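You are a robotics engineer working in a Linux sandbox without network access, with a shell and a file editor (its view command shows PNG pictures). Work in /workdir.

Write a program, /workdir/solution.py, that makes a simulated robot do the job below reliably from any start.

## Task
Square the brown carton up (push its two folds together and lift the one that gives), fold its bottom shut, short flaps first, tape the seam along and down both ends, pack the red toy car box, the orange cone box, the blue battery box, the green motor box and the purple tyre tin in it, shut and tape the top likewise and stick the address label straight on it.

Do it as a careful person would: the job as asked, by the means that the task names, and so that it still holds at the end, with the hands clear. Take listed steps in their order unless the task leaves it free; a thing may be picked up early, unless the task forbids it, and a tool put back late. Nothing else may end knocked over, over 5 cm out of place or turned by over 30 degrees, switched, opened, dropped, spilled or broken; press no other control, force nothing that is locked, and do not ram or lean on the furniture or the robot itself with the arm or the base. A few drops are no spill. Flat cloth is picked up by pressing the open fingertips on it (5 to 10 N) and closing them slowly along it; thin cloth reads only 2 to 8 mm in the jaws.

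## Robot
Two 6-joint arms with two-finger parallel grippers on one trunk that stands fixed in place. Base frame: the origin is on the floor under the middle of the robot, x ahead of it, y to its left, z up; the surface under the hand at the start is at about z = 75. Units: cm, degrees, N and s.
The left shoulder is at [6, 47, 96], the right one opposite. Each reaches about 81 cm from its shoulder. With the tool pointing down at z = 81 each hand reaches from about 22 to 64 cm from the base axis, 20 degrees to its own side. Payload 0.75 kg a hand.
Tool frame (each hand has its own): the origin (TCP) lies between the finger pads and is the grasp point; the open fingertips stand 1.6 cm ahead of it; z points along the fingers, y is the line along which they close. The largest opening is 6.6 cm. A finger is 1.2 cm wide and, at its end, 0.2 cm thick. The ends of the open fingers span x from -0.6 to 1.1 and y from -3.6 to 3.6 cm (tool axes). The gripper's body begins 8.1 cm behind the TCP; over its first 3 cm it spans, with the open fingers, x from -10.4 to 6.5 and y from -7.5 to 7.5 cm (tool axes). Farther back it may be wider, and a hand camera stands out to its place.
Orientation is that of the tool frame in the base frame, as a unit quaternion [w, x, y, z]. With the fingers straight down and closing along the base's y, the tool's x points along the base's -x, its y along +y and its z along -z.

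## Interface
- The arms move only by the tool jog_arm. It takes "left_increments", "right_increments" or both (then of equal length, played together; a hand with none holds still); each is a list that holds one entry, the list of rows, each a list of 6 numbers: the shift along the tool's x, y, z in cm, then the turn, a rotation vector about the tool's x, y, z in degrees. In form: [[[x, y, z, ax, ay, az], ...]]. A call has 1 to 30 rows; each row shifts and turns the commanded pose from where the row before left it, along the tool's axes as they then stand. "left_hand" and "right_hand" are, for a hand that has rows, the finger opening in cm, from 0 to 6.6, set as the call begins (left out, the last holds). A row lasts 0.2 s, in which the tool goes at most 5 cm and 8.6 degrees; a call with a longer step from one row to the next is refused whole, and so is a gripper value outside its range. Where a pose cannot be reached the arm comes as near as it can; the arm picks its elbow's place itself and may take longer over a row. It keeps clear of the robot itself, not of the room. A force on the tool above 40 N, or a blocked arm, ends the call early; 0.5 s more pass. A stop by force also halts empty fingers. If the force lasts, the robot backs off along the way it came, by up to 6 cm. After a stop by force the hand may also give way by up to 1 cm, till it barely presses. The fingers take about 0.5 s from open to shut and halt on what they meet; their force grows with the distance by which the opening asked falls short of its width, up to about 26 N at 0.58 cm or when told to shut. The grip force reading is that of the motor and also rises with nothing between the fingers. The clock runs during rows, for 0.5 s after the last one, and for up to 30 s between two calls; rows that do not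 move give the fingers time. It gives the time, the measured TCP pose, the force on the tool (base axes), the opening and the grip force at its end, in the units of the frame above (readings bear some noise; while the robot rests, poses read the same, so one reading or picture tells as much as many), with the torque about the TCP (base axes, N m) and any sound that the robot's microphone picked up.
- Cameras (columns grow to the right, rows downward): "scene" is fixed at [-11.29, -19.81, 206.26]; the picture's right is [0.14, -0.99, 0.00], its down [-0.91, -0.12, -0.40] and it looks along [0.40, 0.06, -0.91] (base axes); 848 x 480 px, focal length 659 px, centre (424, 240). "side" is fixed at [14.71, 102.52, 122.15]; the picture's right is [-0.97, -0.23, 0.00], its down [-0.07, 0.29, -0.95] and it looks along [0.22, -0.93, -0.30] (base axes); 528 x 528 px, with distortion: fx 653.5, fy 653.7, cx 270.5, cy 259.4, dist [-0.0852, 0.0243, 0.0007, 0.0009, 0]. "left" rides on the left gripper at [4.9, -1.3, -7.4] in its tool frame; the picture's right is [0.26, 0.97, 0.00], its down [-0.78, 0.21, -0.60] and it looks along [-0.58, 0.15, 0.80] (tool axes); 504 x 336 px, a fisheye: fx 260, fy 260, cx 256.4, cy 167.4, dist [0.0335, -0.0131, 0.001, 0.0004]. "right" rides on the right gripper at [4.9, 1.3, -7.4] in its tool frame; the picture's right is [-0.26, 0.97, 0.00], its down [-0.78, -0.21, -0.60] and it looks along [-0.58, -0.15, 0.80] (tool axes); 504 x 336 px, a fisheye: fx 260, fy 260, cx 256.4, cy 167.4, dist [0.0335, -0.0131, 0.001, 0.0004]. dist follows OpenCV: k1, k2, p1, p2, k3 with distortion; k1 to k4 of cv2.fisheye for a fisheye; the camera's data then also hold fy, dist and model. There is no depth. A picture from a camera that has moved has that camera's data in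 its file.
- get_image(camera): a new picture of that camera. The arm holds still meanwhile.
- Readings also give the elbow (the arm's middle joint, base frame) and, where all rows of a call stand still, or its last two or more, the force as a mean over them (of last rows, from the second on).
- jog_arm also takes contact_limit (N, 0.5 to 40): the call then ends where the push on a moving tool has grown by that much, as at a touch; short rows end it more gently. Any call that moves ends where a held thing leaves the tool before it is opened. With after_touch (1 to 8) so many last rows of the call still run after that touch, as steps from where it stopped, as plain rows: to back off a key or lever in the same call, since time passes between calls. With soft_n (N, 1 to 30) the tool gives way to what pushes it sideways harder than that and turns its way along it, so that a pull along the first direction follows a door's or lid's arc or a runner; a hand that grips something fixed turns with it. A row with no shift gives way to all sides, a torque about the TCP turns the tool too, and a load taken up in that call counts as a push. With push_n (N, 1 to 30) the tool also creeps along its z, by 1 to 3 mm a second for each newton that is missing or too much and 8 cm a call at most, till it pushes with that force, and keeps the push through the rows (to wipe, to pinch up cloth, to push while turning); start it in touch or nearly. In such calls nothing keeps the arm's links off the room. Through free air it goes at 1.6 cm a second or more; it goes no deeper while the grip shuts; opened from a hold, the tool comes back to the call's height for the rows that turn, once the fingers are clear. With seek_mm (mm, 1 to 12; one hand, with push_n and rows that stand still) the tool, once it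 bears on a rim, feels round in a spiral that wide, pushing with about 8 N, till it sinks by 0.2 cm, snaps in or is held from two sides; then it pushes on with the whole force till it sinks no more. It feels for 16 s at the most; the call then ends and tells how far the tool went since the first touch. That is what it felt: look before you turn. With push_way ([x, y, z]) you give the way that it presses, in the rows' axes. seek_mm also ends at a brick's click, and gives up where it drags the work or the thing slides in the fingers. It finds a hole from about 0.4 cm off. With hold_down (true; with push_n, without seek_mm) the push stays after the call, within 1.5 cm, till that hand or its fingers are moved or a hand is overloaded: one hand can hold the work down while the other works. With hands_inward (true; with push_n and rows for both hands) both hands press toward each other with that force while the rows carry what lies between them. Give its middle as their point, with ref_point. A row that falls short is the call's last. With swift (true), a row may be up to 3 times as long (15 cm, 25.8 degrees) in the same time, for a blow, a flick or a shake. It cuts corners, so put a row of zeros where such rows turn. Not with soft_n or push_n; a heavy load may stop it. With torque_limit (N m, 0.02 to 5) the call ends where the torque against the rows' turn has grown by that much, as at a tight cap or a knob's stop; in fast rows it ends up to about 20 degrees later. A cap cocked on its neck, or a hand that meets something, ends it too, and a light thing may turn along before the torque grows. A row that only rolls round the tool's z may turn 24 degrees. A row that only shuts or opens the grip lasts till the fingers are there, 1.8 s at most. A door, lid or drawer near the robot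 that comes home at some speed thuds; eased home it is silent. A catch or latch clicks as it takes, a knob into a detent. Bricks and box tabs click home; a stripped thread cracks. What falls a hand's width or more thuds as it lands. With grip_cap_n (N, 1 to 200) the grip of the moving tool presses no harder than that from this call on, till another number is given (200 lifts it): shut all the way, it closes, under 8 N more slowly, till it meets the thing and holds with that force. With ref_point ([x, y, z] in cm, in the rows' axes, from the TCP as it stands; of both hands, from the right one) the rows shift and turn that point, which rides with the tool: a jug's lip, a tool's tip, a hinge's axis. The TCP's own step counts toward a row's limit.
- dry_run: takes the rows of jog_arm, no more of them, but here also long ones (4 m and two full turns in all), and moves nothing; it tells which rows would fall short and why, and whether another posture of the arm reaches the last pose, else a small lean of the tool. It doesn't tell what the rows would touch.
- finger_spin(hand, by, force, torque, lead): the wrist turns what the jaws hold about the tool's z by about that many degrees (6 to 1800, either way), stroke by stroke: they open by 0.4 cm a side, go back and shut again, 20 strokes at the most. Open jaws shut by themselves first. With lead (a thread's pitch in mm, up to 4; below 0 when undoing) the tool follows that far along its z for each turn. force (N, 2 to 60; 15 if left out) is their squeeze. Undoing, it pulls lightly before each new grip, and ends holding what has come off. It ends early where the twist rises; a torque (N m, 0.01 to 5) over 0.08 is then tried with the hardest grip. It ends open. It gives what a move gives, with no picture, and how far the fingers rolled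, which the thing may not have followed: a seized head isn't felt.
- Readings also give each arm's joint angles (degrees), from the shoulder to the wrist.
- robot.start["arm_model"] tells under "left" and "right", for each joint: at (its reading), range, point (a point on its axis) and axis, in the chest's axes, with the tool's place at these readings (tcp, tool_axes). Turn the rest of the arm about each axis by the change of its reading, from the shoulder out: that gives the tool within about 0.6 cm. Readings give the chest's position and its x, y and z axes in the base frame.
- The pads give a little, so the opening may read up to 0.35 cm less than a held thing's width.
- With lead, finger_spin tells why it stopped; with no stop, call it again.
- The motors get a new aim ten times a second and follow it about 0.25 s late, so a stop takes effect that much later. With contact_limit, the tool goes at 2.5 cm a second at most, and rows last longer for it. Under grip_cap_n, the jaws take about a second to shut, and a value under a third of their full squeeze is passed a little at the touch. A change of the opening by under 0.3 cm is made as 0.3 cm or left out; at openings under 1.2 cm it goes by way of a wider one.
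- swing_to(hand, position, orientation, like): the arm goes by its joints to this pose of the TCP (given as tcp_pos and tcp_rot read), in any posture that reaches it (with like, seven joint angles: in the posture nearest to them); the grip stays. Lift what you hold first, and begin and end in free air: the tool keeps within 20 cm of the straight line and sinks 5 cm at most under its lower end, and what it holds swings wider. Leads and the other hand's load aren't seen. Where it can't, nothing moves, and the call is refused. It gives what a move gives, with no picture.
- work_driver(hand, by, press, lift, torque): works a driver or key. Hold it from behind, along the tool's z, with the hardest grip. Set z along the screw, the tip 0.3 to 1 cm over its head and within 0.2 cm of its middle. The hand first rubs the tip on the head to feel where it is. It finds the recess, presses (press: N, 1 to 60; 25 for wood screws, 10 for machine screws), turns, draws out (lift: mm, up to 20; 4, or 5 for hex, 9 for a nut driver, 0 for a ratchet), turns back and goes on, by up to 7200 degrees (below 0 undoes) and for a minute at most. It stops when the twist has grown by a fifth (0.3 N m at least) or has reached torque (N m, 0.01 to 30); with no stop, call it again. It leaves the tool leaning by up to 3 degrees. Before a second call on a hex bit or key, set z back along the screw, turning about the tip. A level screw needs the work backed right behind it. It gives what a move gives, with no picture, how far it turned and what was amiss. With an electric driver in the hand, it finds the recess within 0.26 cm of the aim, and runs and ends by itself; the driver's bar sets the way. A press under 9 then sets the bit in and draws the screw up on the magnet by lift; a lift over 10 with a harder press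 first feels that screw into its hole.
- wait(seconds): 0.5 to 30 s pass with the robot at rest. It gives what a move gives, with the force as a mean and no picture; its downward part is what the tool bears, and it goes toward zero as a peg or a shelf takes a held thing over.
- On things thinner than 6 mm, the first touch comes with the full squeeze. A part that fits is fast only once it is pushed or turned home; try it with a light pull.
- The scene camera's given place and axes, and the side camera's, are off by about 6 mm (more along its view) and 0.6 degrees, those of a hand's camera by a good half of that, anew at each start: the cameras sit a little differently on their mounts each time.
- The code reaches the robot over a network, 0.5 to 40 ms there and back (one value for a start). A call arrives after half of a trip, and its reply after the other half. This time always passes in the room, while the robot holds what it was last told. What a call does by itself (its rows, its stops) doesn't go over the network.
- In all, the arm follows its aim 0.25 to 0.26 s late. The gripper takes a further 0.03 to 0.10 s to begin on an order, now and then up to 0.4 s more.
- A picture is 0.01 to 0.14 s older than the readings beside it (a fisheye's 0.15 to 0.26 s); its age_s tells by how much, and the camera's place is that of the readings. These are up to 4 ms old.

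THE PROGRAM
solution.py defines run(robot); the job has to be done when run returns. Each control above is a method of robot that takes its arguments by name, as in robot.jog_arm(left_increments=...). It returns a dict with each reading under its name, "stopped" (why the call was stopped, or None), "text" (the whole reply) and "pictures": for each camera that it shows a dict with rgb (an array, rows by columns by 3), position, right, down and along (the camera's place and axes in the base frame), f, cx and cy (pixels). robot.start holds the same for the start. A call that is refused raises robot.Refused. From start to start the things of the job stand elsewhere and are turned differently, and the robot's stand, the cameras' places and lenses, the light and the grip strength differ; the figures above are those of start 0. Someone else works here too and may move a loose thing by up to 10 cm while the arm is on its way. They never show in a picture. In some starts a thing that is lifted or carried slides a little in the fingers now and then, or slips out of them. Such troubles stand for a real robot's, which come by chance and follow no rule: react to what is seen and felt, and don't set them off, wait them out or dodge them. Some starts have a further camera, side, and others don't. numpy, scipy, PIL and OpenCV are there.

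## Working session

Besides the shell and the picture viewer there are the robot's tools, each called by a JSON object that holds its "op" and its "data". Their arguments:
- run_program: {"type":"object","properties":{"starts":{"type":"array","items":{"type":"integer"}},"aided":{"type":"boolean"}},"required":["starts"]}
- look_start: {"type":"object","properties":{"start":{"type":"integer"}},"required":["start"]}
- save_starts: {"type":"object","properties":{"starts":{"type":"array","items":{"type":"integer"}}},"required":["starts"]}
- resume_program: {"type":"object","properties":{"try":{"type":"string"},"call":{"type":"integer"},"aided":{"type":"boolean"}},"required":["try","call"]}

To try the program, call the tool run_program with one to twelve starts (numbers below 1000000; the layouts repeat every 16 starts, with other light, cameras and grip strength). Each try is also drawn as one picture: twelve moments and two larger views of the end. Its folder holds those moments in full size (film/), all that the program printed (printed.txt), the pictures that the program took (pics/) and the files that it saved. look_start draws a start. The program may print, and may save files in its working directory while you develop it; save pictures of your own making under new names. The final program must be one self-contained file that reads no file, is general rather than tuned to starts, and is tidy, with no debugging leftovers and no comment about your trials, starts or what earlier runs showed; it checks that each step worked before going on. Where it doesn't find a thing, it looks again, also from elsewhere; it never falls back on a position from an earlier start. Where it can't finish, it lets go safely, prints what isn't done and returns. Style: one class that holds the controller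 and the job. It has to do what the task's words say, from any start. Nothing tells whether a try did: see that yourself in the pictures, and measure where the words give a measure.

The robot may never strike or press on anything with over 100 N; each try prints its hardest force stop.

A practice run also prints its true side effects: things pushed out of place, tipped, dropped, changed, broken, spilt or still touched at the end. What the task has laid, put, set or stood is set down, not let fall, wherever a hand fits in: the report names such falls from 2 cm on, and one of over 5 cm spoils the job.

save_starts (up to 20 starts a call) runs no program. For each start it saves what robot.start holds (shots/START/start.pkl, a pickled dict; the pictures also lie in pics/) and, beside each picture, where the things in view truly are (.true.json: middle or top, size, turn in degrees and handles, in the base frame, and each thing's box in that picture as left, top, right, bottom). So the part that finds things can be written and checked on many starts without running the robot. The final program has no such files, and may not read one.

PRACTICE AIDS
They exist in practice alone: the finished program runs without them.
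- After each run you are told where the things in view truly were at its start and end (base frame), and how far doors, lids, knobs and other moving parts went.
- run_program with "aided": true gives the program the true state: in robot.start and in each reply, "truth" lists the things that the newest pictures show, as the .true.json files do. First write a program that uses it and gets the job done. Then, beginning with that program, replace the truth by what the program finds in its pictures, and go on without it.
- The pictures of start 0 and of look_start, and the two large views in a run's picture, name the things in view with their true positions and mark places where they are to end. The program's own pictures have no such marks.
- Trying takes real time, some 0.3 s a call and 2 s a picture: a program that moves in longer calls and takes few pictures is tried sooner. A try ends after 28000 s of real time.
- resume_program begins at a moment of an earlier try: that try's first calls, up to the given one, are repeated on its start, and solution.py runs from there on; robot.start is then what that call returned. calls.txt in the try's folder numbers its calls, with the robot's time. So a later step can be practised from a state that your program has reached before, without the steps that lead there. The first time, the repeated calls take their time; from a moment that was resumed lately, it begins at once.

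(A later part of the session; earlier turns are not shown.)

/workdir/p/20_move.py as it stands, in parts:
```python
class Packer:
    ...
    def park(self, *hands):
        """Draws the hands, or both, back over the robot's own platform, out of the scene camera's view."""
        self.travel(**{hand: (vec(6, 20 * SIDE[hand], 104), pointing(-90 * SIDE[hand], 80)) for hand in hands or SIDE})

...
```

```bash
cd /workdir; sed -i "s/(vec(6, 20 \* SIDE\[hand\], 104), pointing(-90 \* SIDE\[hand\], 80))/(vec(8, 29 * SIDE[hand], 104), pointing(-90 * SIDE[hand], 80))/" p/20_move.py; cat p/00_geo.py p/20_move.py p/x1.py > solution.py; python p/mock.py
```

```text
0 t 83 arms 11.1 at 40
1 t 82 arms 11.8 at 57
2 t 82 arms 8.4 at 57
3 t 82 arms 11.0 at 57
4 t 82 arms 6.8 at 57
5 t 82 arms 16.1 at 20
6 t 82 arms 14.9 at 57
7 t 82 arms 9.7 at 57
8 t 82 arms 8.8 at 57
9 t 82 arms 5.5 at 0
10 t 82 arms 13.9 at 52
11 t 82 arms 8.3 at 57
12 t 82 arms 12.2 at 0
13 t 82 arms 15.2 at 57
14 t 82 arms 15.1 at 57
15 t 83 arms 11.1 at 40
```

```bash
cd /workdir; for e in e8 e9 e10 e20 e18 e23; do echo "## $e"; cat dev/$e.py; done
```

```text
## e8
def run(robot):
    d = Dev(robot)
    K = turn(Z, -2); c = A(41.1, -3.0, 75)
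    W = lambda x, s, z: c + K @ A(x, 11 - s, z)
    L = lambda s, z, t=24: tipped(W(-3, s - .6, z + .25), K @ turn(X, -t) @ turn(Z, 90) @ DOWN)
    R = lambda s, z, t=14, x=-3: tipped(W(x, s, z), K @ turn(X, t) @ DOWN, 6.6, -1)
    d.go(left=L(-1, 12), right=R(38.5, 12), lo=0, ro=6.6, quiet=True)
    d.go(left=L(-1, 2), right=R(38.5, 2), step=2, quiet=True)
    d.go(left=L(-1, -1.5), step=.3, contact_limit=5, quiet=True)
    d.go(right=R(38.5, -1.5), step=.3, contact_limit=5, quiet=True)
    zl = d.tip('left')[2] - 75.25; zr = d.tip('right', -1)[2] - 75; print(zl, zr)
    for h in (.3, .6, .85):
        d.go(left=L(-.8, zl - .6), right=R(38.5, zr + h), quiet=True); d.settle('right', *R(38.5, zr + h), w=(0, 0, 1))
        zc = d.cmd['right'][0][2] - R(0, 0)[0][2]
        d.go(right=R(35.5, zc - .3), step=.5, quiet=True); print('height', d.tip('right', -1)[2] - 75 - zr); d.tr('side'); d.pic('left')
        for i in range(1, 7):
            d.go(left=L(-.8 + .25 * i, zl - .6), right=R(35.5 - .4 * i, zr + h + min(1.2 * i, 2.6)), step=.5, quiet=True); T = d.tr('side'); print(d.F('left'), d.F('right'), d.tip('right', -1)[2] - 75 - zr)
            if T['brown carton left wall']['now'] > 3: return
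            if max(np.linalg.norm(d.F(k)) for k in SIDE) > 30: break
        d.go(left=L(-.8, zl - .6), right=[R(35.5, zr + 1), R(38.5, zr + 1)], step=.7, quiet=True)
## e9
FROM='016'
def run(robot):
    d = Dev(robot); d.tr('side'); c, K = d.frame()
    W = lambda x, s, z: c + K @ A(x, 11 - s, z)
    L = lambda s, z, t=24: tipped(W(-3, s - .6, z + .25), K @ turn(X, -t) @ turn(Z, 90) @ DOWN)
    R = lambda s, z, t=10, x=-2: tipped(W(x, s, z), K @ turn(X, t) @ DOWN, 6.6, -1)
    sh = lambda a: np.interp(a, [25, 70], [0, 8])
    def C(a, b=1.0):
        r = np.radians(a); return R(22 + sh(a) + (15 - b) * np.cos(r) - .3, .45 + (15 - b) * np.sin(r) + np.interp(a, [10, 55], [1, -.8]))
    for a0, a1 in ((10, 25), (28, 49), (52, 73)):
        aa = np.arange(a0, a1 + 1, 3)
        d.go(left=[L(sh(a) + .5, .3, np.interp(a, [30, 72], [24, 33])) for a in aa], right=[C(a) for a in aa], step=2); d.tr('side')
    d.go(right=[C(a, 1.2) for a in (76, 79, 82)], step=2); d.tr('side')
    d.go(left=L(5, 3, 33), step=1); d.tr('side')
    d.go(right=[C(a, 1.2) for a in (86, 90, 95)], step=.7); d.tr('side'); c, K = d.frame()
    def P(f):
        r = np.radians(f); return tipped(W(-4.6 - 5.5 * np.cos(r) - .7 * np.sin(r), -.2 + 5.5 * np.sin(r) - .7 * np.cos(r), 7.5), K @ aim(-25, 20))
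    d.go(left=[L(-3, 12, 33), tipped(W(-10, -4, 10), K @ aim(-25, 20)), P(-15)], quiet=True)
    for f0, f1 in ((0, 60), (70, 120)):
        d.go(left=[P(f) for f in range(f0, f1 + 1, 10)], step=1.5); d.tr('left'); d.pic('side')
    d.go(left=tipped(W(-13, 6, 8), K @ aim(-25, 20)), step=1.5); d.tr('left')
    p, Q = d.cmd['right']; d.go(right=[(p + A(0, -1, 2), Q), (p + A(0, -5, 6), Q)], step=.7); d.tr('left'); d.tr('side')
## e10
FROM='018'
def run(robot):
    d = Dev(robot); d.tr('side'); c, K = d.frame()
    W = lambda x, s, z: c + K @ A(x, 11 - s, z)
    p, Q = d.cmd['right']; t = p + Q @ A(.25, -3.3, 1.6)
    d.go(right=tipped(t + A(0, -.3, -.5), K @ turn(X, -1) @ DOWN, 6.6, -1), ang=2); d.tr('side')
    def P(f, r0=6.5):
        r = np.radians(f); return tipped(W(-4.6 - r0 * np.cos(r) - .7 * np.sin(r), -.2 + r0 * np.sin(r) - .7 * np.cos(r), 7.5), K @ aim(-25, 20))
    d.go(left=[(d.cmd['left'][0] + A(0, 5, 9), d.cmd['left'][1]), tipped(W(-11, -4, 10), K @ aim(-25, 20)), P(-20)], quiet=True)
    def both(f):
        d.go(left=[P(a) for a in np.linspace(f - 15, f, 6)] + [P(f)] * 2, quiet=True); a = d.F('left'); pa = d.pose('left')[0]; d.tr('left')
        d.go(left=[P(a) for a in np.linspace(f, f - 15, 6)] + [P(f - 15)] * 2, quiet=True); b = d.F('left')
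        print(f, 'fwd', a, 'back', b, 'mean', (a + b) / 2, 'moved', pa - d.pose('left')[0])
    both(-8)
    for f in (20, 45, 70, 95, 120): both(f)
    d.pic('side')
## e20
FROM='032'
def plan(c, K):
    W = lambda x, y, z: c + K @ A(x + 7.7, y, z - 75)
    def P(f, s, r0=5.0, t=0):
        r = np.radians(f); return tipped(W(0, s * (11.2 - r0 * np.sin(r) + .45 * np.cos(r)), 92.35 + r0 * np.cos(r) + .35 * np.sin(r)), K @ turn(X, t) @ DOWN)
    def L(f, s, y, R, r0=5.5):
        r = np.radians(f); return tipped(W(s * (7.7 - r0 * np.sin(r) + .8 * np.cos(r)), y, 92.75 + r0 * np.cos(r) + .3 * np.sin(r)), K @ R)
    return W, P, L
def run(robot):
    d = Bot(robot); d.tr('side'); c, K = d.frame(); W, P, L = plan(c, K)
    RL = K @ aim(-75, 35)
    d.to("left", tipped(W(-2, 22, 97), RL))
    d.go(left=tipped(W(0, 16, 94), RL), right=[up(P(60, 1, t=20), 8), up(P(-15, -1, t=25), 5), P(-15, -1, t=25)], lo=5, ro=0)
    d.go(left=tipped(W(0, 11.9, 90.5), RL), step=1, quiet=False)
    d.go(right=[P(f, -1, 5.5, np.interp(f, [0, 90], [25, 0])) for f in range(-5, 46, 10)], quiet=False, touch='r'); d.tr('side')
    d.go(right=[P(f, -1, 5, np.interp(f, [0, 90], [25, 0])) for f in range(55, 96, 10)], quiet=False, touch='r'); d.tr('side')
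    d.go(left=tipped(W(0, 16, 100), RL))
    for z in (90.0, 89.2, 88.4):
        c, K = d.frame(); W, P, L = plan(c, K)
        Q = lambda z: tipped(W(0, -11 + 4, z), K @ DOWN)
        d.go(right=[Q(93), Q(z)], step=.8, quiet=False, touch='r'); d.tr('side')
        d.go(right=Q(98), step=2); T = d.tr('side')
        if T['brown carton right bottom flap']['now'] > 85: break
    c, K = d.frame(); W, P, L = plan(c, K)
    RB = aim(-70, 45); RF = aim(20, 45)
    d.go(left=[up(L(-25, 1, 6, RB), 6), L(-25, 1, 6, RB)], right=[tipped(W(-3, -5, 103), K @ aim(20, 60)), up(L(-25, -1, 3, RF), 5), L(-25, -1, 3, RF)][:], lo=0, quiet=False)
    for f0, f1 in ((-15, 45), (55, 95)):
        ff = range(f0, f1 + 1, 10)
        d.go(left=[L(f, 1, 6, RB, np.interp(f, [40, 90], [5.5, 4.5])) for f in ff], right=[L(f, -1, np.interp(f, [30, 90], [3, -2]), RF, np.interp(f, [40, 90], [5.5, 4.5])) for f in ff], quiet=False, touch='lr'); d.tr('side')
    d.go(left=[L(50, 1, 6, RB), up(L(30, 1, 8, RB), 3)], right=[L(50, -1, -2, RF), up(L(0, -1, -4, RF), 3)]); d.tr('side'); d.tr('left')
## e18
FROM='020'
def run(robot):
    d = Bot(robot); d.tr('side'); c, Kz = d.frame()
    K0 = Kz @ LIE; C0 = c + A(0, -.4, 7.85)
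    def G(C, K, out=0, sg=1):
        u, v, n = K.T; z = unit(v - .36 * u)
        return (C - 10.6 * v + 7.7 * n + 1 * u - out * z, axes(z, y=sg * n))
    sg = -1
    d.go(left=tipped(A(35, 25, 95), d.aim['left'][1]), right=up(d.aim['right'], 6))
    d.swing('right', *up(G(C0, K0, 4, sg), 6))
    d.go(right=G(C0, K0, 4, sg), ro=4, step=1.5, quiet=False); d.go(right=G(C0, K0, 0, sg), step=1, quiet=False)
    d.go(right=[d.aim['right']] * 4, ro=0, touch='r', quiet=False); d.tr('side'); d.pic('right')
    def at(r, lift):
        K = turn(Z, -4 * (1 - r / 90)) @ turn(Y, r) @ LIE; C = C0 + (A(40, -12, 0) - C0) * r / 90; C[2] = 75 + rise(K) + lift
        return G(C, K, 0, sg)
    d.go(right=at(0, 2), step=.6, touch='r', quiet=False); d.tr('side')
    for r0 in (0, 45):
        d.go(right=[at(r, 2) for r in range(r0 + 5, r0 + 46, 5)], touch='r', quiet=False); d.tr('side')
    d.go(right=at(90, -.2), step=.5, touch='r', quiet=False); d.tr('side')
    d.go(right=[d.aim['right']] * 3, ro=3); d.go(right=up(d.aim['right'], 6)); d.tr('side'); d.tr('scene')
## e23
FROM='035'; CALL=107
def run(robot):
    d = Bot(robot); d.tr('side'); c, K = d.frame()
    W = lambda x, y, z: c + K @ A(x + 7.7, y, z - 75)
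    Q = lambda z: tipped(W(0, 7, z), K @ turn(X, 10) @ DOWN)
    d.go(left=tipped(A(38, 14, 100), aim(-90, 35)), right=[Q(99), Q(95)], ro=0)
    d.go(right=Q(89.9), step=1, touch='r'); d.tr('side'); d.go(right=[Q(95), up(Q(101.5), 0)], step=2); d.tr('side'); c, K = d.frame()
    C = c + K @ A(7.7, 0, 0); R0 = axes(A(0, .36, -1), y=-X)
    G = lambda C, K, out=0: (C + K @ (A(7.7, -1, 23.3) - out * R0[:, 2]), K @ R0)
    d.go(right=[G(C, K, 5), G(C, K)], ro=4, step=2); d.go(right=[d.aim['right']] * 4, ro=0, touch='r')
    a0 = rv(K)[2]; E = A(42, -12, 75)
    d.go(right=[G(C + (E - C) * t, turn(Z, a0 + (-90 - a0) * t)) for t in np.linspace(.1, 1, 10)], ang=5, touch='r', quiet=False)
    d.go(right=[d.aim['right']] * 3, ro=3); d.go(right=G(E, turn(Z, -90), 5))
    C, K = d.stand(E, np.eye(3))
    def L(h, f, x, r0=5.5):
        s = SIDE[h]; r = np.radians(f); el = np.interp(f, [0, 90], [25, 42])
        return tipped(C + K @ A(x, s * (7.7 - r0 * np.sin(r) + .8 * np.cos(r)), 17.75 + r0 * np.cos(r) + .6 * np.sin(r)), K @ aim(-90 * s, el))
    d.to('right', up(L('right', -30, 0), 5), 5); d.go(left=L('left', -20, 0), right=L('right', -20, 0), lo=5, ro=5, quiet=False)
    for f0, f1 in ((-10, 20), (30, 60), (70, 100)):
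        d.go(**{h: [L(h, f, 0, np.interp(f, [40, 90], [5.5, 5])) for f in range(f0, f1 + 1, 5)] for h in SIDE}, quiet=False, touch='lr'); d.tr('side')
```

{"op": "run_program", "data": {"starts": [0,1,2,3,4,5,6,7], "aided": true}}

```text
start 0: the program ran to its end; ended at 91 s after 43 calls; force stops 0; side effects: none; picture: runs/064_start0/film.png
truly, at the start (base frame, cm): brown carton middle [42.5, -19.2, 75.2], turned -86.0 degrees; red toy car box middle [32.7, 14.3, 77.2], turned -90.0 degrees; brown carton inside top [38.1, -19.5, 82.8], turned -86.0 degrees; orange cone box middle [40.1, 14.7, 77.0], turned -90.0 degrees; blue battery box middle [47.0, 11.5, 77.2], turned -90.0 degrees; green motor box middle [41.1, 3.5, 76.9], turned -90.0 degrees; purple tyre tin middle [33.1, 3.1, 77.2], turned -90.0 degrees; address label middle [62.0, 3.2, 82.5], turned -94.0 degrees; brown carton left bottom flap middle [33.8, -16.3, 75.8], turned to 0.0 degrees (shut 90.0, open 0.0); brown carton left wall middle [42.2, -15.7, 75.8], turned to 2.0 degrees (shut 90.0, open 0.0); brown carton front bottom flap middle [33.6, -19.9, 75.2], turned to 0.0 degrees (shut 90.0, open 0.0); brown carton left top flap middle [50.7, -15.0, 75.8], turned to 0.0 degrees (shut 90.0, open 0.0); brown carton front top flap middle [51.4, -18.5, 75.2], turned to 0.0 degrees (shut 90.0, open 0.0); brown carton back wall middle [43.7, -34.1, 76.1], turned to 178.0 degrees (shut 90.0, open 0.0); brown carton back bottom flap middle [34.8, -34.8, 76.1], turned to 0.0 degrees (shut 90.0, open 0.0); grey order tray middle [39.5, 9.5, 75.6], turned -90.0 degrees
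truly, at the end (base frame, cm): brown carton middle [42.5, -19.2, 75.2], turned -86.0 degrees; red toy car box middle [32.7, 14.3, 77.2], turned -90.0 degrees; brown carton inside top [38.1, -19.5, 82.8], turned -86.0 degrees; orange cone box middle [40.1, 14.7, 77.0], turned -90.0 degrees; blue battery box middle [47.0, 11.5, 77.2], turned -90.0 degrees; green motor box middle [41.1, 3.5, 76.9], turned -90.0 degrees; purple tyre tin middle [33.1, 3.1, 77.2], turned -90.0 degrees; address label middle [62.0, 3.2, 82.5], turned -94.0 degrees; brown carton back bottom flap middle [34.8, -34.8, 76.1], turned to 0.0 degrees (shut 90.0, open 0.0); brown carton front bottom flap middle [33.6, -19.9, 75.2], turned to 0.0 degrees (shut 90.0, open 0.0); brown carton left bottom flap middle [33.8, -16.3, 75.8], turned to 0.0 degrees (shut 90.0, open 0.0); brown carton right bottom flap middle [35.5, -38.3, 75.4], turned to -0.0 degrees (shut 90.0, open 0.0)
truly, parts that move: brown carton left bottom flap turns from 90 (shut) to 0 (open) degrees: 0 at the start, 0 to 0 on the way, 0 at the end; brown carton left wall turns from 90 (shut) to 0 (open) degrees: 2 at the start, 2 to 2 on the way, 2 at the end; brown carton front bottom flap turns from 90 (shut) to 0 (open) degrees: 0 at the start, 0 to 0 on the way, 0 at the end; brown carton left top flap turns from 90 (shut) to 0 (open) degrees: 0 at the start, 0 to 0 on the way, 0 at the end; brown carton front top flap turns from 90 (shut) to 0 (open) degrees: 0 at the start, 0 to 0 on the way, 0 at the end; brown carton back wall turns from 90 (shut) to 0 (open) degrees: 178 at the start, 178 to 178 on the way, 178 at the end; brown carton back bottom flap turns from 90 (shut) to 0 (open) degrees: 0 at the start, 0 to 0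 on the way, 0 at the end; reverse button slides from 0 (shut) to 2 (open) mm: -0 at the start, -0 to -0 on the way, -0 at the end
right (0, 40, 120) [-0.3 -0.2 -1.1]
right (-30, 60, -120) [ 0.3 -0.1  1. ]

start 1: the program ran to its end; ended at 89 s after 42 calls; force stops 0; side effects: none; picture: runs/064_start1/film.png
truly, at the start (base frame, cm): brown carton middle [43.8, -6.8, 75.2], turned -79.0 degrees; red toy car box middle [37.7, 29.3, 77.2], turned -90.0 degrees; brown carton inside top [39.5, -7.7, 82.8], turned -79.0 degrees; orange cone box middle [45.1, 29.7, 77.0], turned -90.0 degrees; blue battery box middle [52.0, 26.5, 77.2], turned -90.0 degrees; green motor box middle [46.1, 18.5, 76.9], turned -90.0 degrees; purple tyre tin middle [38.1, 18.1, 77.2], turned -90.0 degrees; address label middle [65.2, 17.9, 82.5], turned -93.0 degrees; brown carton left bottom flap middle [34.8, -5.0, 75.8], turned to 0.0 degrees (shut 90.0, open 0.0); brown carton front bottom flap middle [35.1, -8.5, 75.2], turned to 0.0 degrees (shut 90.0, open 0.0); brown carton left wall middle [43.2, -3.4, 75.8], turned to 2.0 degrees (shut 90.0, open 0.0); brown carton back bottom flap middle [38.1, -23.2, 76.1], turned to 0.0 degrees (shut 90.0, open 0.0); brown carton back wall middle [46.8, -21.5, 76.1], turned to 178.0 degrees (shut 90.0, open 0.0); brown carton left top flap middle [51.5, -1.7, 75.8], turned to 0.0 degrees (shut 90.0, open 0.0); brown carton right bottom flap middle [39.1, -26.6, 75.4], turned to -0.0 degrees (shut 90.0, open 0.0); brown carton front top flap middle [52.6, -5.1, 75.2], turned to 0.0 degrees (shut 90.0, open 0.0)
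truly, at the end (base frame, cm): brown carton middle [43.8, -6.8, 75.2], turned -79.0 degrees; red toy car box middle [37.7, 29.3, 77.2], turned -90.0 degrees; brown carton inside top [39.5, -7.7, 82.8], turned -79.0 degrees; orange cone box middle [45.1, 29.7, 77.0], turned -90.0 degrees; blue battery box middle [52.0, 26.5, 77.2], turned -90.0 degrees; green motor box middle [46.1, 18.5, 76.9], turned -90.0 degrees; purple tyre tin middle [38.1, 18.1, 77.2], turned -90.0 degrees; address label middle [65.2, 17.9, 82.5], turned -93.0 degrees; brown carton back bottom flap middle [38.1, -23.2, 76.1], turned to 0.0 degrees (shut 90.0, open 0.0); brown carton right bottom flap middle [39.1, -26.6, 75.4], turned to -0.0 degrees (shut 90.0, open 0.0); brown carton front bottom flap middle [35.1, -8.5, 75.2], turned to 0.0 degrees (shut 90.0, open 0.0)
truly, parts that move: brown carton left bottom flap turns from 90 (shut) to 0 (open) degrees: 0 at the start, 0 to 0 on the way, 0 at the end; brown carton front bottom flap turns from 90 (shut) to 0 (open) degrees: 0 at the start, 0 to 0 on the way, 0 at the end; brown carton left wall turns from 90 (shut) to 0 (open) degrees: 2 at the start, 2 to 2 on the way, 2 at the end; brown carton back bottom flap turns from 90 (shut) to 0 (open) degrees: 0 at the start, 0 to 0 on the way, 0 at the end; brown carton back wall turns from 90 (shut) to 0 (open) degrees: 178 at the start, 178 to 178 on the way, 178 at the end; brown carton left top flap turns from 90 (shut) to 0 (open) degrees: 0 at the start, 0 to 0 on the way, 0 at the end; brown carton right bottom flap turns from 90 (shut) to 0 (open) degrees: -0 at the start, -0 to -0 on the way, -0 at the end; brown carton front top flap turns from 90 (shut) to 0 (open) degrees: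 0 at the start, 0 to 0 on the way, 0 at the end

start 2: the program ran to its end; ended at 89 s after 42 calls; force stops 0; side effects: none; picture: runs/064_start2/film.png
truly, at the start (base frame, cm): brown carton middle [37.9, -3.6, 75.2], turned -80.0 degrees; red toy car box middle [27.7, 29.3, 77.2], turned -90.0 degrees; brown carton inside top [33.5, -4.4, 82.8], turned -80.0 degrees; orange cone box middle [35.1, 29.7, 77.0], turned -90.0 degrees; blue battery box middle [42.0, 26.5, 77.2], turned -90.0 degrees; green motor box middle [36.1, 18.5, 76.9], turned -90.0 degrees; purple tyre tin middle [28.1, 18.1, 77.2], turned -90.0 degrees; address label middle [53.8, 16.8, 82.5], turned -90.0 degrees; grey order tray middle [34.5, 24.5, 75.6], turned -90.0 degrees; brown carton left bottom flap middle [29.0, -1.6, 75.8], turned to 0.0 degrees (shut 90.0, open 0.0); brown carton front bottom flap middle [29.2, -5.1, 75.2], turned to 0.0 degrees (shut 90.0, open 0.0); brown carton left wall middle [37.3, -0.2, 75.8], turned to 2.0 degrees (shut 90.0, open 0.0); label feeder middle [56.4, 16.8, 78.7], turned -90.0 degrees; brown carton left top flap middle [45.7, 1.3, 75.8], turned to 0.0 degrees (shut 90.0, open 0.0); brown carton front top flap middle [46.7, -2.1, 75.2], turned to 0.0 degrees (shut 90.0, open 0.0); brown carton back bottom flap middle [31.7, -19.9, 76.1], turned to 0.0 degrees (shut 90.0, open 0.0)
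truly, at the end (base frame, cm): brown carton middle [37.9, -3.6, 75.2], turned -80.0 degrees; red toy car box middle [27.7, 29.3, 77.2], turned -90.0 degrees; brown carton inside top [33.5, -4.4, 82.8], turned -80.0 degrees; orange cone box middle [35.1, 29.7, 77.0], turned -90.0 degrees; blue battery box middle [42.0, 26.5, 77.2], turned -90.0 degrees; green motor box middle [36.1, 18.5, 76.9], turned -90.0 degrees; purple tyre tin middle [28.1, 18.1, 77.2], turned -90.0 degrees; address label middle [53.8, 16.8, 82.5], turned -90.0 degrees; brown carton back bottom flap middle [31.7, -19.9, 76.1], turned to 0.0 degrees (shut 90.0, open 0.0); brown carton right bottom flap middle [32.7, -23.3, 75.4], turned to -0.0 degrees (shut 90.0, open 0.0); grey order tray middle [34.5, 24.5, 75.6], turned -90.0 degrees; brown carton front bottom flap middle [29.2, -5.1, 75.2], turned to 0.0 degrees (shut 90.0, open 0.0); brown carton back wall middle [40.5, -18.4, 76.1], turned to 178.0 degrees (shut 90.0, open 0.0); brown carton right wall middle [41.1, -21.9, 75.4], turned to 2.0 degrees (shut 90.0, open 0.0); brown carton left bottom flap middle [29.0, -1.6, 75.8], turned to 0.0 degrees (shut 90.0, open 0.0); red tape gun middle [41.7, -38.3, 77.9], turned 7.0 degrees
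truly, parts that move: brown carton left bottom flap turns from 90 (shut) to 0 (open) degrees: 0 at the start, 0 to 0 on the way, 0 at the end; brown carton front bottom flap turns from 90 (shut) to 0 (open) degrees: 0 at the start, 0 to 0 on the way, 0 at the end; brown carton left wall turns from 90 (shut) to 0 (open) degrees: 2 at the start, 2 to 2 on the way, 2 at the end; brown carton left top flap turns from 90 (shut) to 0 (open) degrees: 0 at the start, 0 to 0 on the way, 0 at the end; brown carton front top flap turns from 90 (shut) to 0 (open) degrees: 0 at the start, 0 to 0 on the way, 0 at the end; brown carton back bottom flap turns from 90 (shut) to 0 (open) degrees: 0 at the start, 0 to 0 on the way, 0 at the end; brown carton right bottom flap turns from 90 (shut) to 0 (open) degrees: -0 at the start, -0 to -0 on the way, -0 at the end; brown carton back wall turns from 90 (shut) to 0 (open) degrees: 178 at the start, 178 to 178 on the way, 178 at the end

start 3: the program ran to its end; ended at 89 s after 42 calls; force stops 0; side effects: none; picture: runs/064_start3/film.png
truly, at the start (base frame, cm): brown carton middle [38.3, -6.0, 75.2], turned -101.0 degrees; red toy car box middle [32.7, 24.3, 77.2], turned -90.0 degrees; brown carton inside top [33.9, -5.2, 82.8], turned -101.0 degrees; orange cone box middle [40.1, 24.7, 77.0], turned -90.0 degrees; blue battery box middle [47.0, 21.5, 77.2], turned -90.0 degrees; green motor box middle [41.1, 13.5, 76.9], turned -90.0 degrees; purple tyre tin middle [33.1, 13.1, 77.2], turned -90.0 degrees; address label middle [59.4, 12.7, 82.5], turned -83.0 degrees; grey order tray middle [39.5, 19.5, 75.6], turned -90.0 degrees; brown carton front bottom flap middle [29.6, -4.3, 75.2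], turned to 0.0 degrees (shut 90.0, open 0.0); brown carton left wall middle [39.0, -2.6, 75.8], turned to 2.0 degrees (shut 90.0, open 0.0); brown carton left bottom flap middle [30.6, -0.9, 75.8], turned to 0.0 degrees (shut 90.0, open 0.0); brown carton back wall middle [35.4, -20.7, 76.1], turned to 178.0 degrees (shut 90.0, open 0.0); brown carton back bottom flap middle [26.7, -19.0, 76.1], turned to 0.0 degrees (shut 90.0, open 0.0); brown carton right wall middle [34.7, -24.2, 75.4], turned to 2.0 degrees (shut 90.0, open 0.0); brown carton front top flap middle [47.0, -7.7, 75.2], turned to 0.0 degrees (shut 90.0, open 0.0)
truly, at the end (base frame, cm): brown carton middle [38.3, -6.0, 75.2], turned -101.0 degrees; red toy car box middle [32.7, 24.3, 77.2], turned -90.0 degrees; brown carton inside top [33.9, -5.2, 82.8], turned -101.0 degrees; orange cone box middle [40.1, 24.7, 77.0], turned -90.0 degrees; blue battery box middle [47.0, 21.5, 77.2], turned -90.0 degrees; green motor box middle [41.1, 13.5, 76.9], turned -90.0 degrees; purple tyre tin middle [33.1, 13.1, 77.2], turned -90.0 degrees; address label middle [59.4, 12.7, 82.5], turned -83.0 degrees; brown carton right bottom flap middle [26.4, -22.5, 75.4], turned to -0.0 degrees (shut 90.0, open 0.0); brown carton back bottom flap middle [26.7, -19.0, 76.1], turned to 0.0 degrees (shut 90.0, open 0.0); brown carton right wall middle [34.7, -24.2, 75.4], turned to 2.0 degrees (shut 90.0, open 0.0); brown carton back wall middle [35.4, -20.7, 76.1], turned to 178.0 degrees (shut 90.0, open 0.0); brown carton front bottom flap middle [29.6, -4.3, 75.2], turned to 0.0 degrees (shut 90.0, open 0.0); grey order tray middle [39.5, 19.5, 75.6], turned -90.0 degrees
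truly, parts that move: brown carton front bottom flap turns from 90 (shut) to 0 (open) degrees: 0 at the start, 0 to 0 on the way, 0 at the end; brown carton left wall turns from 90 (shut) to 0 (open) degrees: 2 at the start, 2 to 2 on the way, 2 at the end; brown carton left bottom flap turns from 90 (shut) to 0 (open) degrees: 0 at the start, 0 to 0 on the way, 0 at the end; brown carton back wall turns from 90 (shut) to 0 (open) degrees: 178 at the start, 178 to 178 on the way, 178 at the end; brown carton back bottom flap turns from 90 (shut) to 0 (open) degrees: 0 at the start, 0 to 0 on the way, 0 at the end; brown carton right wall turns from 90 (shut) to 0 (open) degrees: 2 at the start, 2 to 2 on the way, 2 at the end; brown carton front top flap turns from 90 (shut) to 0 (open) degrees: 0 at the start, 0 to 0 on the way, 0 at the end; brown carton right bottom flap turns from 90 (shut) to 0 (open) degrees: -0 at the start, -0 to -0 on the way, -0 at the end

start 4: the program ran to its end; ended at 90 s after 42 calls; force stops 0; side effects: none; picture: runs/064_start4/film.png
truly, at the start (base frame, cm): brown carton middle [38.5, -1.5, 75.2], turned -79.0 degrees; red toy car box middle [41.1, 32.6, 77.2], turned -179.0 degrees; brown carton inside top [34.1, -2.3, 82.8], turned -79.0 degrees; orange cone box middle [41.6, 25.2, 77.0], turned -179.0 degrees; blue battery box middle [38.5, 18.2, 77.2], turned -179.0 degrees; green motor box middle [30.4, 24.0, 76.9], turned -179.0 degrees; purple tyre tin middle [29.9, 32.0, 77.2], turned -179.0 degrees; address label middle [62.0, 12.8, 82.5], turned -97.0 degrees; brown carton left wall middle [37.8, 2.0, 75.8], turned to 2.0 degrees (shut 90.0, open 0.0); brown carton left bottom flap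 middle [29.5, 0.4, 75.8], turned to 0.0 degrees (shut 90.0, open 0.0); grey order tray middle [36.4, 25.7, 75.6], turned -179.0 degrees; brown carton front bottom flap middle [29.8, -3.2, 75.2], turned to 0.0 degrees (shut 90.0, open 0.0); brown carton left top flap middle [46.1, 3.6, 75.8], turned to 0.0 degrees (shut 90.0, open 0.0); brown carton back wall middle [41.3, -16.2, 76.1], turned to 178.0 degrees (shut 90.0, open 0.0); brown carton front top flap middle [47.2, 0.2, 75.2], turned to 0.0 degrees (shut 90.0, open 0.0); brown carton back bottom flap middle [32.6, -17.9, 76.1], turned to 0.0 degrees (shut 90.0, open 0.0)
truly, at the end (base frame, cm): brown carton middle [38.5, -1.5, 75.2], turned -79.0 degrees; red toy car box middle [41.1, 32.6, 77.2], turned -179.0 degrees; brown carton inside top [34.1, -2.3, 82.8], turned -79.0 degrees; orange cone box middle [41.6, 25.2, 77.0], turned -179.0 degrees; blue battery box middle [38.5, 18.2, 77.2], turned -179.0 degrees; green motor box middle [30.4, 24.0, 76.9], turned -179.0 degrees; purple tyre tin middle [29.9, 32.0, 77.2], turned -179.0 degrees; address label middle [62.0, 12.8, 82.5], turned -97.0 degrees; brown carton back bottom flap middle [32.6, -17.9, 76.1], turned to 0.0 degrees (shut 90.0, open 0.0); brown carton right bottom flap middle [33.6, -21.3, 75.4], turned to -0.0 degrees (shut 90.0, open 0.0); grey order tray middle [36.4, 25.7, 75.6], turned -179.0 degrees; brown carton front bottom flap middle [29.8, -3.2, 75.2], turned to 0.0 degrees (shut 90.0, open 0.0)
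truly, parts that move: brown carton left wall turns from 90 (shut) to 0 (open) degrees: 2 at the start, 2 to 2 on the way, 2 at the end; brown carton left bottom flap turns from 90 (shut) to 0 (open) degrees: 0 at the start, 0 to 0 on the way, 0 at the end; brown carton front bottom flap turns from 90 (shut) to 0 (open) degrees: 0 at the start, 0 to 0 on the way, 0 at the end; brown carton left top flap turns from 90 (shut) to 0 (open) degrees: 0 at the start, 0 to 0 on the way, 0 at the end; brown carton back wall turns from 90 (shut) to 0 (open) degrees: 178 at the start, 178 to 178 on the way, 178 at the end; brown carton front top flap turns from 90 (shut) to 0 (open) degrees: 0 at the start, 0 to 0 on the way, 0 at the end; brown carton back bottom flap turns from 90 (shut) to 0 (open) degrees: 0 at the start, 0 to 0 on the way, 0 at the end; brown carton right bottom flap turns from 90 (shut) to 0 (open) degrees: -0 at the start, -0 to -0 on the way, -0 at the end

start 5: the program ran to its end; ended at 89 s after 42 calls; force stops 0; side effects: none; picture: runs/064_start5/film.png
truly, at the start (base frame, cm): brown carton middle [46.0, -13.6, 75.2], turned -85.0 degrees; red toy car box middle [37.7, 19.3, 77.2], turned -90.0 degrees; brown carton inside top [41.5, -14.0, 82.8], turned -85.0 degrees; orange cone box middle [45.1, 19.7, 77.0], turned -90.0 degrees; blue battery box middle [52.0, 16.5, 77.2], turned -90.0 degrees; green motor box middle [46.1, 8.5, 76.9], turned -90.0 degrees; purple tyre tin middle [38.1, 8.1, 77.2], turned -90.0 degrees; address label middle [62.8, 7.4, 82.5], turned -91.0 degrees; grey order tray middle [44.5, 14.5, 75.6], turned -90.0 degrees; brown carton left bottom flap middle [37.2, -10.9, 75.8], turned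 to 0.0 degrees (shut 90.0, open 0.0); brown carton front bottom flap middle [37.1, -14.4, 75.2], turned to 0.0 degrees (shut 90.0, open 0.0); brown carton left wall middle [45.7, -10.1, 75.8], turned to 2.0 degrees (shut 90.0, open 0.0); brown carton back bottom flap middle [38.5, -29.3, 76.1], turned to 0.0 degrees (shut 90.0, open 0.0); label feeder middle [65.4, 7.3, 78.7], turned -91.0 degrees; brown carton right bottom flap middle [39.2, -32.8, 75.4], turned to -0.0 degrees (shut 90.0, open 0.0); brown carton back wall middle [47.3, -28.5, 76.1], turned to 178.0 degrees (shut 90.0, open 0.0)
truly, at the end (base frame, cm): brown carton middle [46.0, -13.6, 75.2], turned -85.0 degrees; red toy car box middle [37.7, 19.3, 77.2], turned -90.0 degrees; brown carton inside top [41.5, -14.0, 82.8], turned -85.0 degrees; orange cone box middle [45.1, 19.7, 77.0], turned -90.0 degrees; blue battery box middle [52.0, 16.5, 77.2], turned -90.0 degrees; green motor box middle [46.1, 8.5, 76.9], turned -90.0 degrees; purple tyre tin middle [38.1, 8.1, 77.2], turned -90.0 degrees; address label middle [62.8, 7.4, 82.5], turned -91.0 degrees; brown carton back bottom flap middle [38.5, -29.3, 76.1], turned to 0.0 degrees (shut 90.0, open 0.0); brown carton right bottom flap middle [39.2, -32.8, 75.4], turned to -0.0 degrees (shut 90.0, open 0.0); brown carton front bottom flap middle [37.1, -14.4, 75.2], turned to 0.0 degrees (shut 90.0, open 0.0); brown carton left bottom flap middle [37.2, -10.9, 75.8], turned to 0.0 degrees (shut 90.0, open 0.0)
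truly, parts that move: brown carton left bottom flap turns from 90 (shut) to 0 (open) degrees: 0 at the start, 0 to 0 on the way, 0 at the end; brown carton front bottom flap turns from 90 (shut) to 0 (open) degrees: 0 at the start, 0 to 0 on the way, 0 at the end; brown carton left wall turns from 90 (shut) to 0 (open) degrees: 2 at the start, 2 to 2 on the way, 2 at the end; brown carton back bottom flap turns from 90 (shut) to 0 (open) degrees: 0 at the start, 0 to 0 on the way, 0 at the end; brown carton right bottom flap turns from 90 (shut) to 0 (open) degrees: -0 at the start, -0 to -0 on the way, -0 at the end; brown carton back wall turns from 90 (shut) to 0 (open) degrees: 178 at the start, 178 to 178 on the way, 178 at the end; brown carton left top flap turns from 90 (shut) to 0 (open) degrees: 0 at the start, 0 to 0 on the way, 0 at the end; brown carton front top flap turns from 90 (shut) to 0 (open) degrees: 0 at the start, 0 to 0 on the way, 0 at the end

start 6: the program ran to its end; ended at 88 s after 42 calls; force stops 0; side effects: none; picture: runs/064_start6/film.png
truly, at the start (base frame, cm): brown carton middle [43.0, -10.9, 75.2], turned -114.0 degrees; red toy car box middle [32.7, 24.3, 77.2], turned -90.0 degrees; brown carton inside top [39.0, -9.1, 82.8], turned -114.0 degrees; orange cone box middle [40.1, 24.7, 77.0], turned -90.0 degrees; blue battery box middle [47.0, 21.5, 77.2], turned -90.0 degrees; green motor box middle [41.1, 13.5, 76.9], turned -90.0 degrees; purple tyre tin middle [33.1, 13.1, 77.2], turned -90.0 degrees; address label middle [58.3, 13.8, 82.5], turned -91.0 degrees; brown carton left bottom flap middle [36.7, -4.3, 75.8], turned to 0.0 degrees (shut 90.0, open 0.0); brown carton front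 bottom flap middle [34.9, -7.3, 75.2], turned to 0.0 degrees (shut 90.0, open 0.0); brown carton left wall middle [44.4, -7.6, 75.8], turned to 2.0 degrees (shut 90.0, open 0.0); brown carton back bottom flap middle [28.9, -21.1, 76.1], turned to 0.0 degrees (shut 90.0, open 0.0); brown carton back wall middle [37.1, -24.6, 76.1], turned to 178.0 degrees (shut 90.0, open 0.0); brown carton right bottom flap middle [27.9, -24.4, 75.4], turned to -0.0 degrees (shut 90.0, open 0.0); brown carton left top flap middle [52.2, -11.0, 75.8], turned to 0.0 degrees (shut 90.0, open 0.0); brown carton front top flap middle [51.2, -14.4, 75.2], turned to 0.0 degrees (shut 90.0, open 0.0)
truly, at the end (base frame, cm): brown carton middle [43.0, -10.9, 75.2], turned -114.0 degrees; red toy car box middle [32.7, 24.3, 77.2], turned -90.0 degrees; brown carton inside top [39.0, -9.1, 82.8], turned -114.0 degrees; orange cone box middle [40.1, 24.7, 77.0], turned -90.0 degrees; blue battery box middle [47.0, 21.5, 77.2], turned -90.0 degrees; green motor box middle [41.1, 13.5, 76.9], turned -90.0 degrees; purple tyre tin middle [33.1, 13.1, 77.2], turned -90.0 degrees; address label middle [58.3, 13.8, 82.5], turned -91.0 degrees; brown carton right bottom flap middle [27.9, -24.4, 75.4], turned to -0.0 degrees (shut 90.0, open 0.0); brown carton back bottom flap middle [28.9, -21.1, 76.1], turned to 0.0 degrees (shut 90.0, open 0.0); brown carton right wall middle [35.7, -27.8, 75.4], turned to 2.0 degrees (shut 90.0, open 0.0); brown carton back wall middle [37.1, -24.6, 76.1], turned to 178.0 degrees (shut 90.0, open 0.0); grey order tray middle [39.5, 19.5, 75.6], turned -90.0 degrees
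truly, parts that move: brown carton left bottom flap turns from 90 (shut) to 0 (open) degrees: 0 at the start, 0 to 0 on the way, 0 at the end; brown carton front bottom flap turns from 90 (shut) to 0 (open) degrees: 0 at the start, 0 to 0 on the way, 0 at the end; brown carton left wall turns from 90 (shut) to 0 (open) degrees: 2 at the start, 2 to 2 on the way, 2 at the end; brown carton back bottom flap turns from 90 (shut) to 0 (open) degrees: 0 at the start, 0 to 0 on the way, 0 at the end; brown carton back wall turns from 90 (shut) to 0 (open) degrees: 178 at the start, 178 to 178 on the way, 178 at the end; brown carton right bottom flap turns from 90 (shut) to 0 (open) degrees: -0 at the start, -0 to -0 on the way, -0 at the end; brown carton left top flap turns from 90 (shut) to 0 (open) degrees: 0 at the start, 0 to 0 on the way, 0 at the end; brown carton front top flap turns from 90 (shut) to 0 (open) degrees: 0 at the start, 0 to 0 on the way, 0 at the end

start 7: the program ran to its end; ended at 89 s after 42 calls; force stops 0; side effects: none; picture: runs/064_start7/film.png
truly, at the start (base frame, cm): brown carton middle [43.2, -3.4, 75.2], turned -74.0 degrees; red toy car box middle [32.9, 17.5, 77.2], turned -9.0 degrees; brown carton inside top [38.9, -4.6, 82.8], turned -74.0 degrees; orange cone box middle [33.7, 24.9, 77.0], turned -9.0 degrees; blue battery box middle [37.9, 31.2, 77.2], turned -9.0 degrees; green motor box middle [44.9, 24.1, 76.9], turned -9.0 degrees; purple tyre tin middle [44.0, 16.2, 77.2], turned -9.0 degrees; address label middle [60.9, 18.4, 82.5], turned -97.0 degrees; grey order tray middle [38.7, 23.5, 75.6], turned -9.0 degrees; remote control middle [61.2, 44.0, 76.3], turned -86.0 degrees;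 plastic pot plant middle [61.4, 53.4, 82.3], turned -90.0 degrees; brown carton left bottom flap middle [34.1, -2.3, 75.8], turned to 0.0 degrees (shut 90.0, open 0.0); brown carton front bottom flap middle [34.7, -5.8, 75.2], turned to 0.0 degrees (shut 90.0, open 0.0); label feeder middle [63.5, 18.1, 78.7], turned -97.0 degrees; brown carton left wall middle [42.3, 0.0, 75.8], turned to 2.0 degrees (shut 90.0, open 0.0); plush bee middle [71.7, 31.7, 77.8]
truly, at the end (base frame, cm): brown carton middle [43.2, -3.4, 75.2], turned -74.0 degrees; red toy car box middle [32.9, 17.5, 77.2], turned -9.0 degrees; brown carton inside top [38.9, -4.6, 82.8], turned -74.0 degrees; orange cone box middle [33.7, 24.9, 77.0], turned -9.0 degrees; blue battery box middle [37.9, 31.2, 77.2], turned -9.0 degrees; green motor box middle [44.9, 24.1, 76.9], turned -9.0 degrees; purple tyre tin middle [44.0, 16.2, 77.2], turned -9.0 degrees; address label middle [60.9, 18.4, 82.5], turned -97.0 degrees; brown carton back bottom flap middle [38.7, -20.2, 76.1], turned to 0.0 degrees (shut 90.0, open 0.0); grey order tray middle [38.7, 23.5, 75.6], turned -9.0 degrees; brown carton right bottom flap middle [40.0, -23.5, 75.4], turned to -0.0 degrees (shut 90.0, open 0.0); brown carton front bottom flap middle [34.7, -5.8, 75.2], turned to 0.0 degrees (shut 90.0, open 0.0)
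truly, parts that move: brown carton left bottom flap turns from 90 (shut) to 0 (open) degrees: 0 at the start, 0 to 0 on the way, 0 at the end; brown carton front bottom flap turns from 90 (shut) to 0 (open) degrees: 0 at the start, 0 to 0 on the way, 0 at the end; brown carton left wall turns from 90 (shut) to 0 (open) degrees: 2 at the start, 2 to 2 on the way, 2 at the end; brown carton back bottom flap turns from 90 (shut) to 0 (open) degrees: 0 at the start, 0 to 0 on the way, 0 at the end; brown carton right bottom flap turns from 90 (shut) to 0 (open) degrees: -0 at the start, -0 to -0 on the way, -0 at the end; brown carton left top flap turns from 90 (shut) to 0 (open) degrees: 0 at the start, 0 to 0 on the way, 0 at the end; brown carton front top flap turns from 90 (shut) to 0 (open) degrees: 0 at the start, 0 to 0 on the way, 0 at the end; brown carton back wall turns from 90 (shut) to 0 (open) degrees: 178 at the start, 178 to 178 on the way, 178 at the end
```

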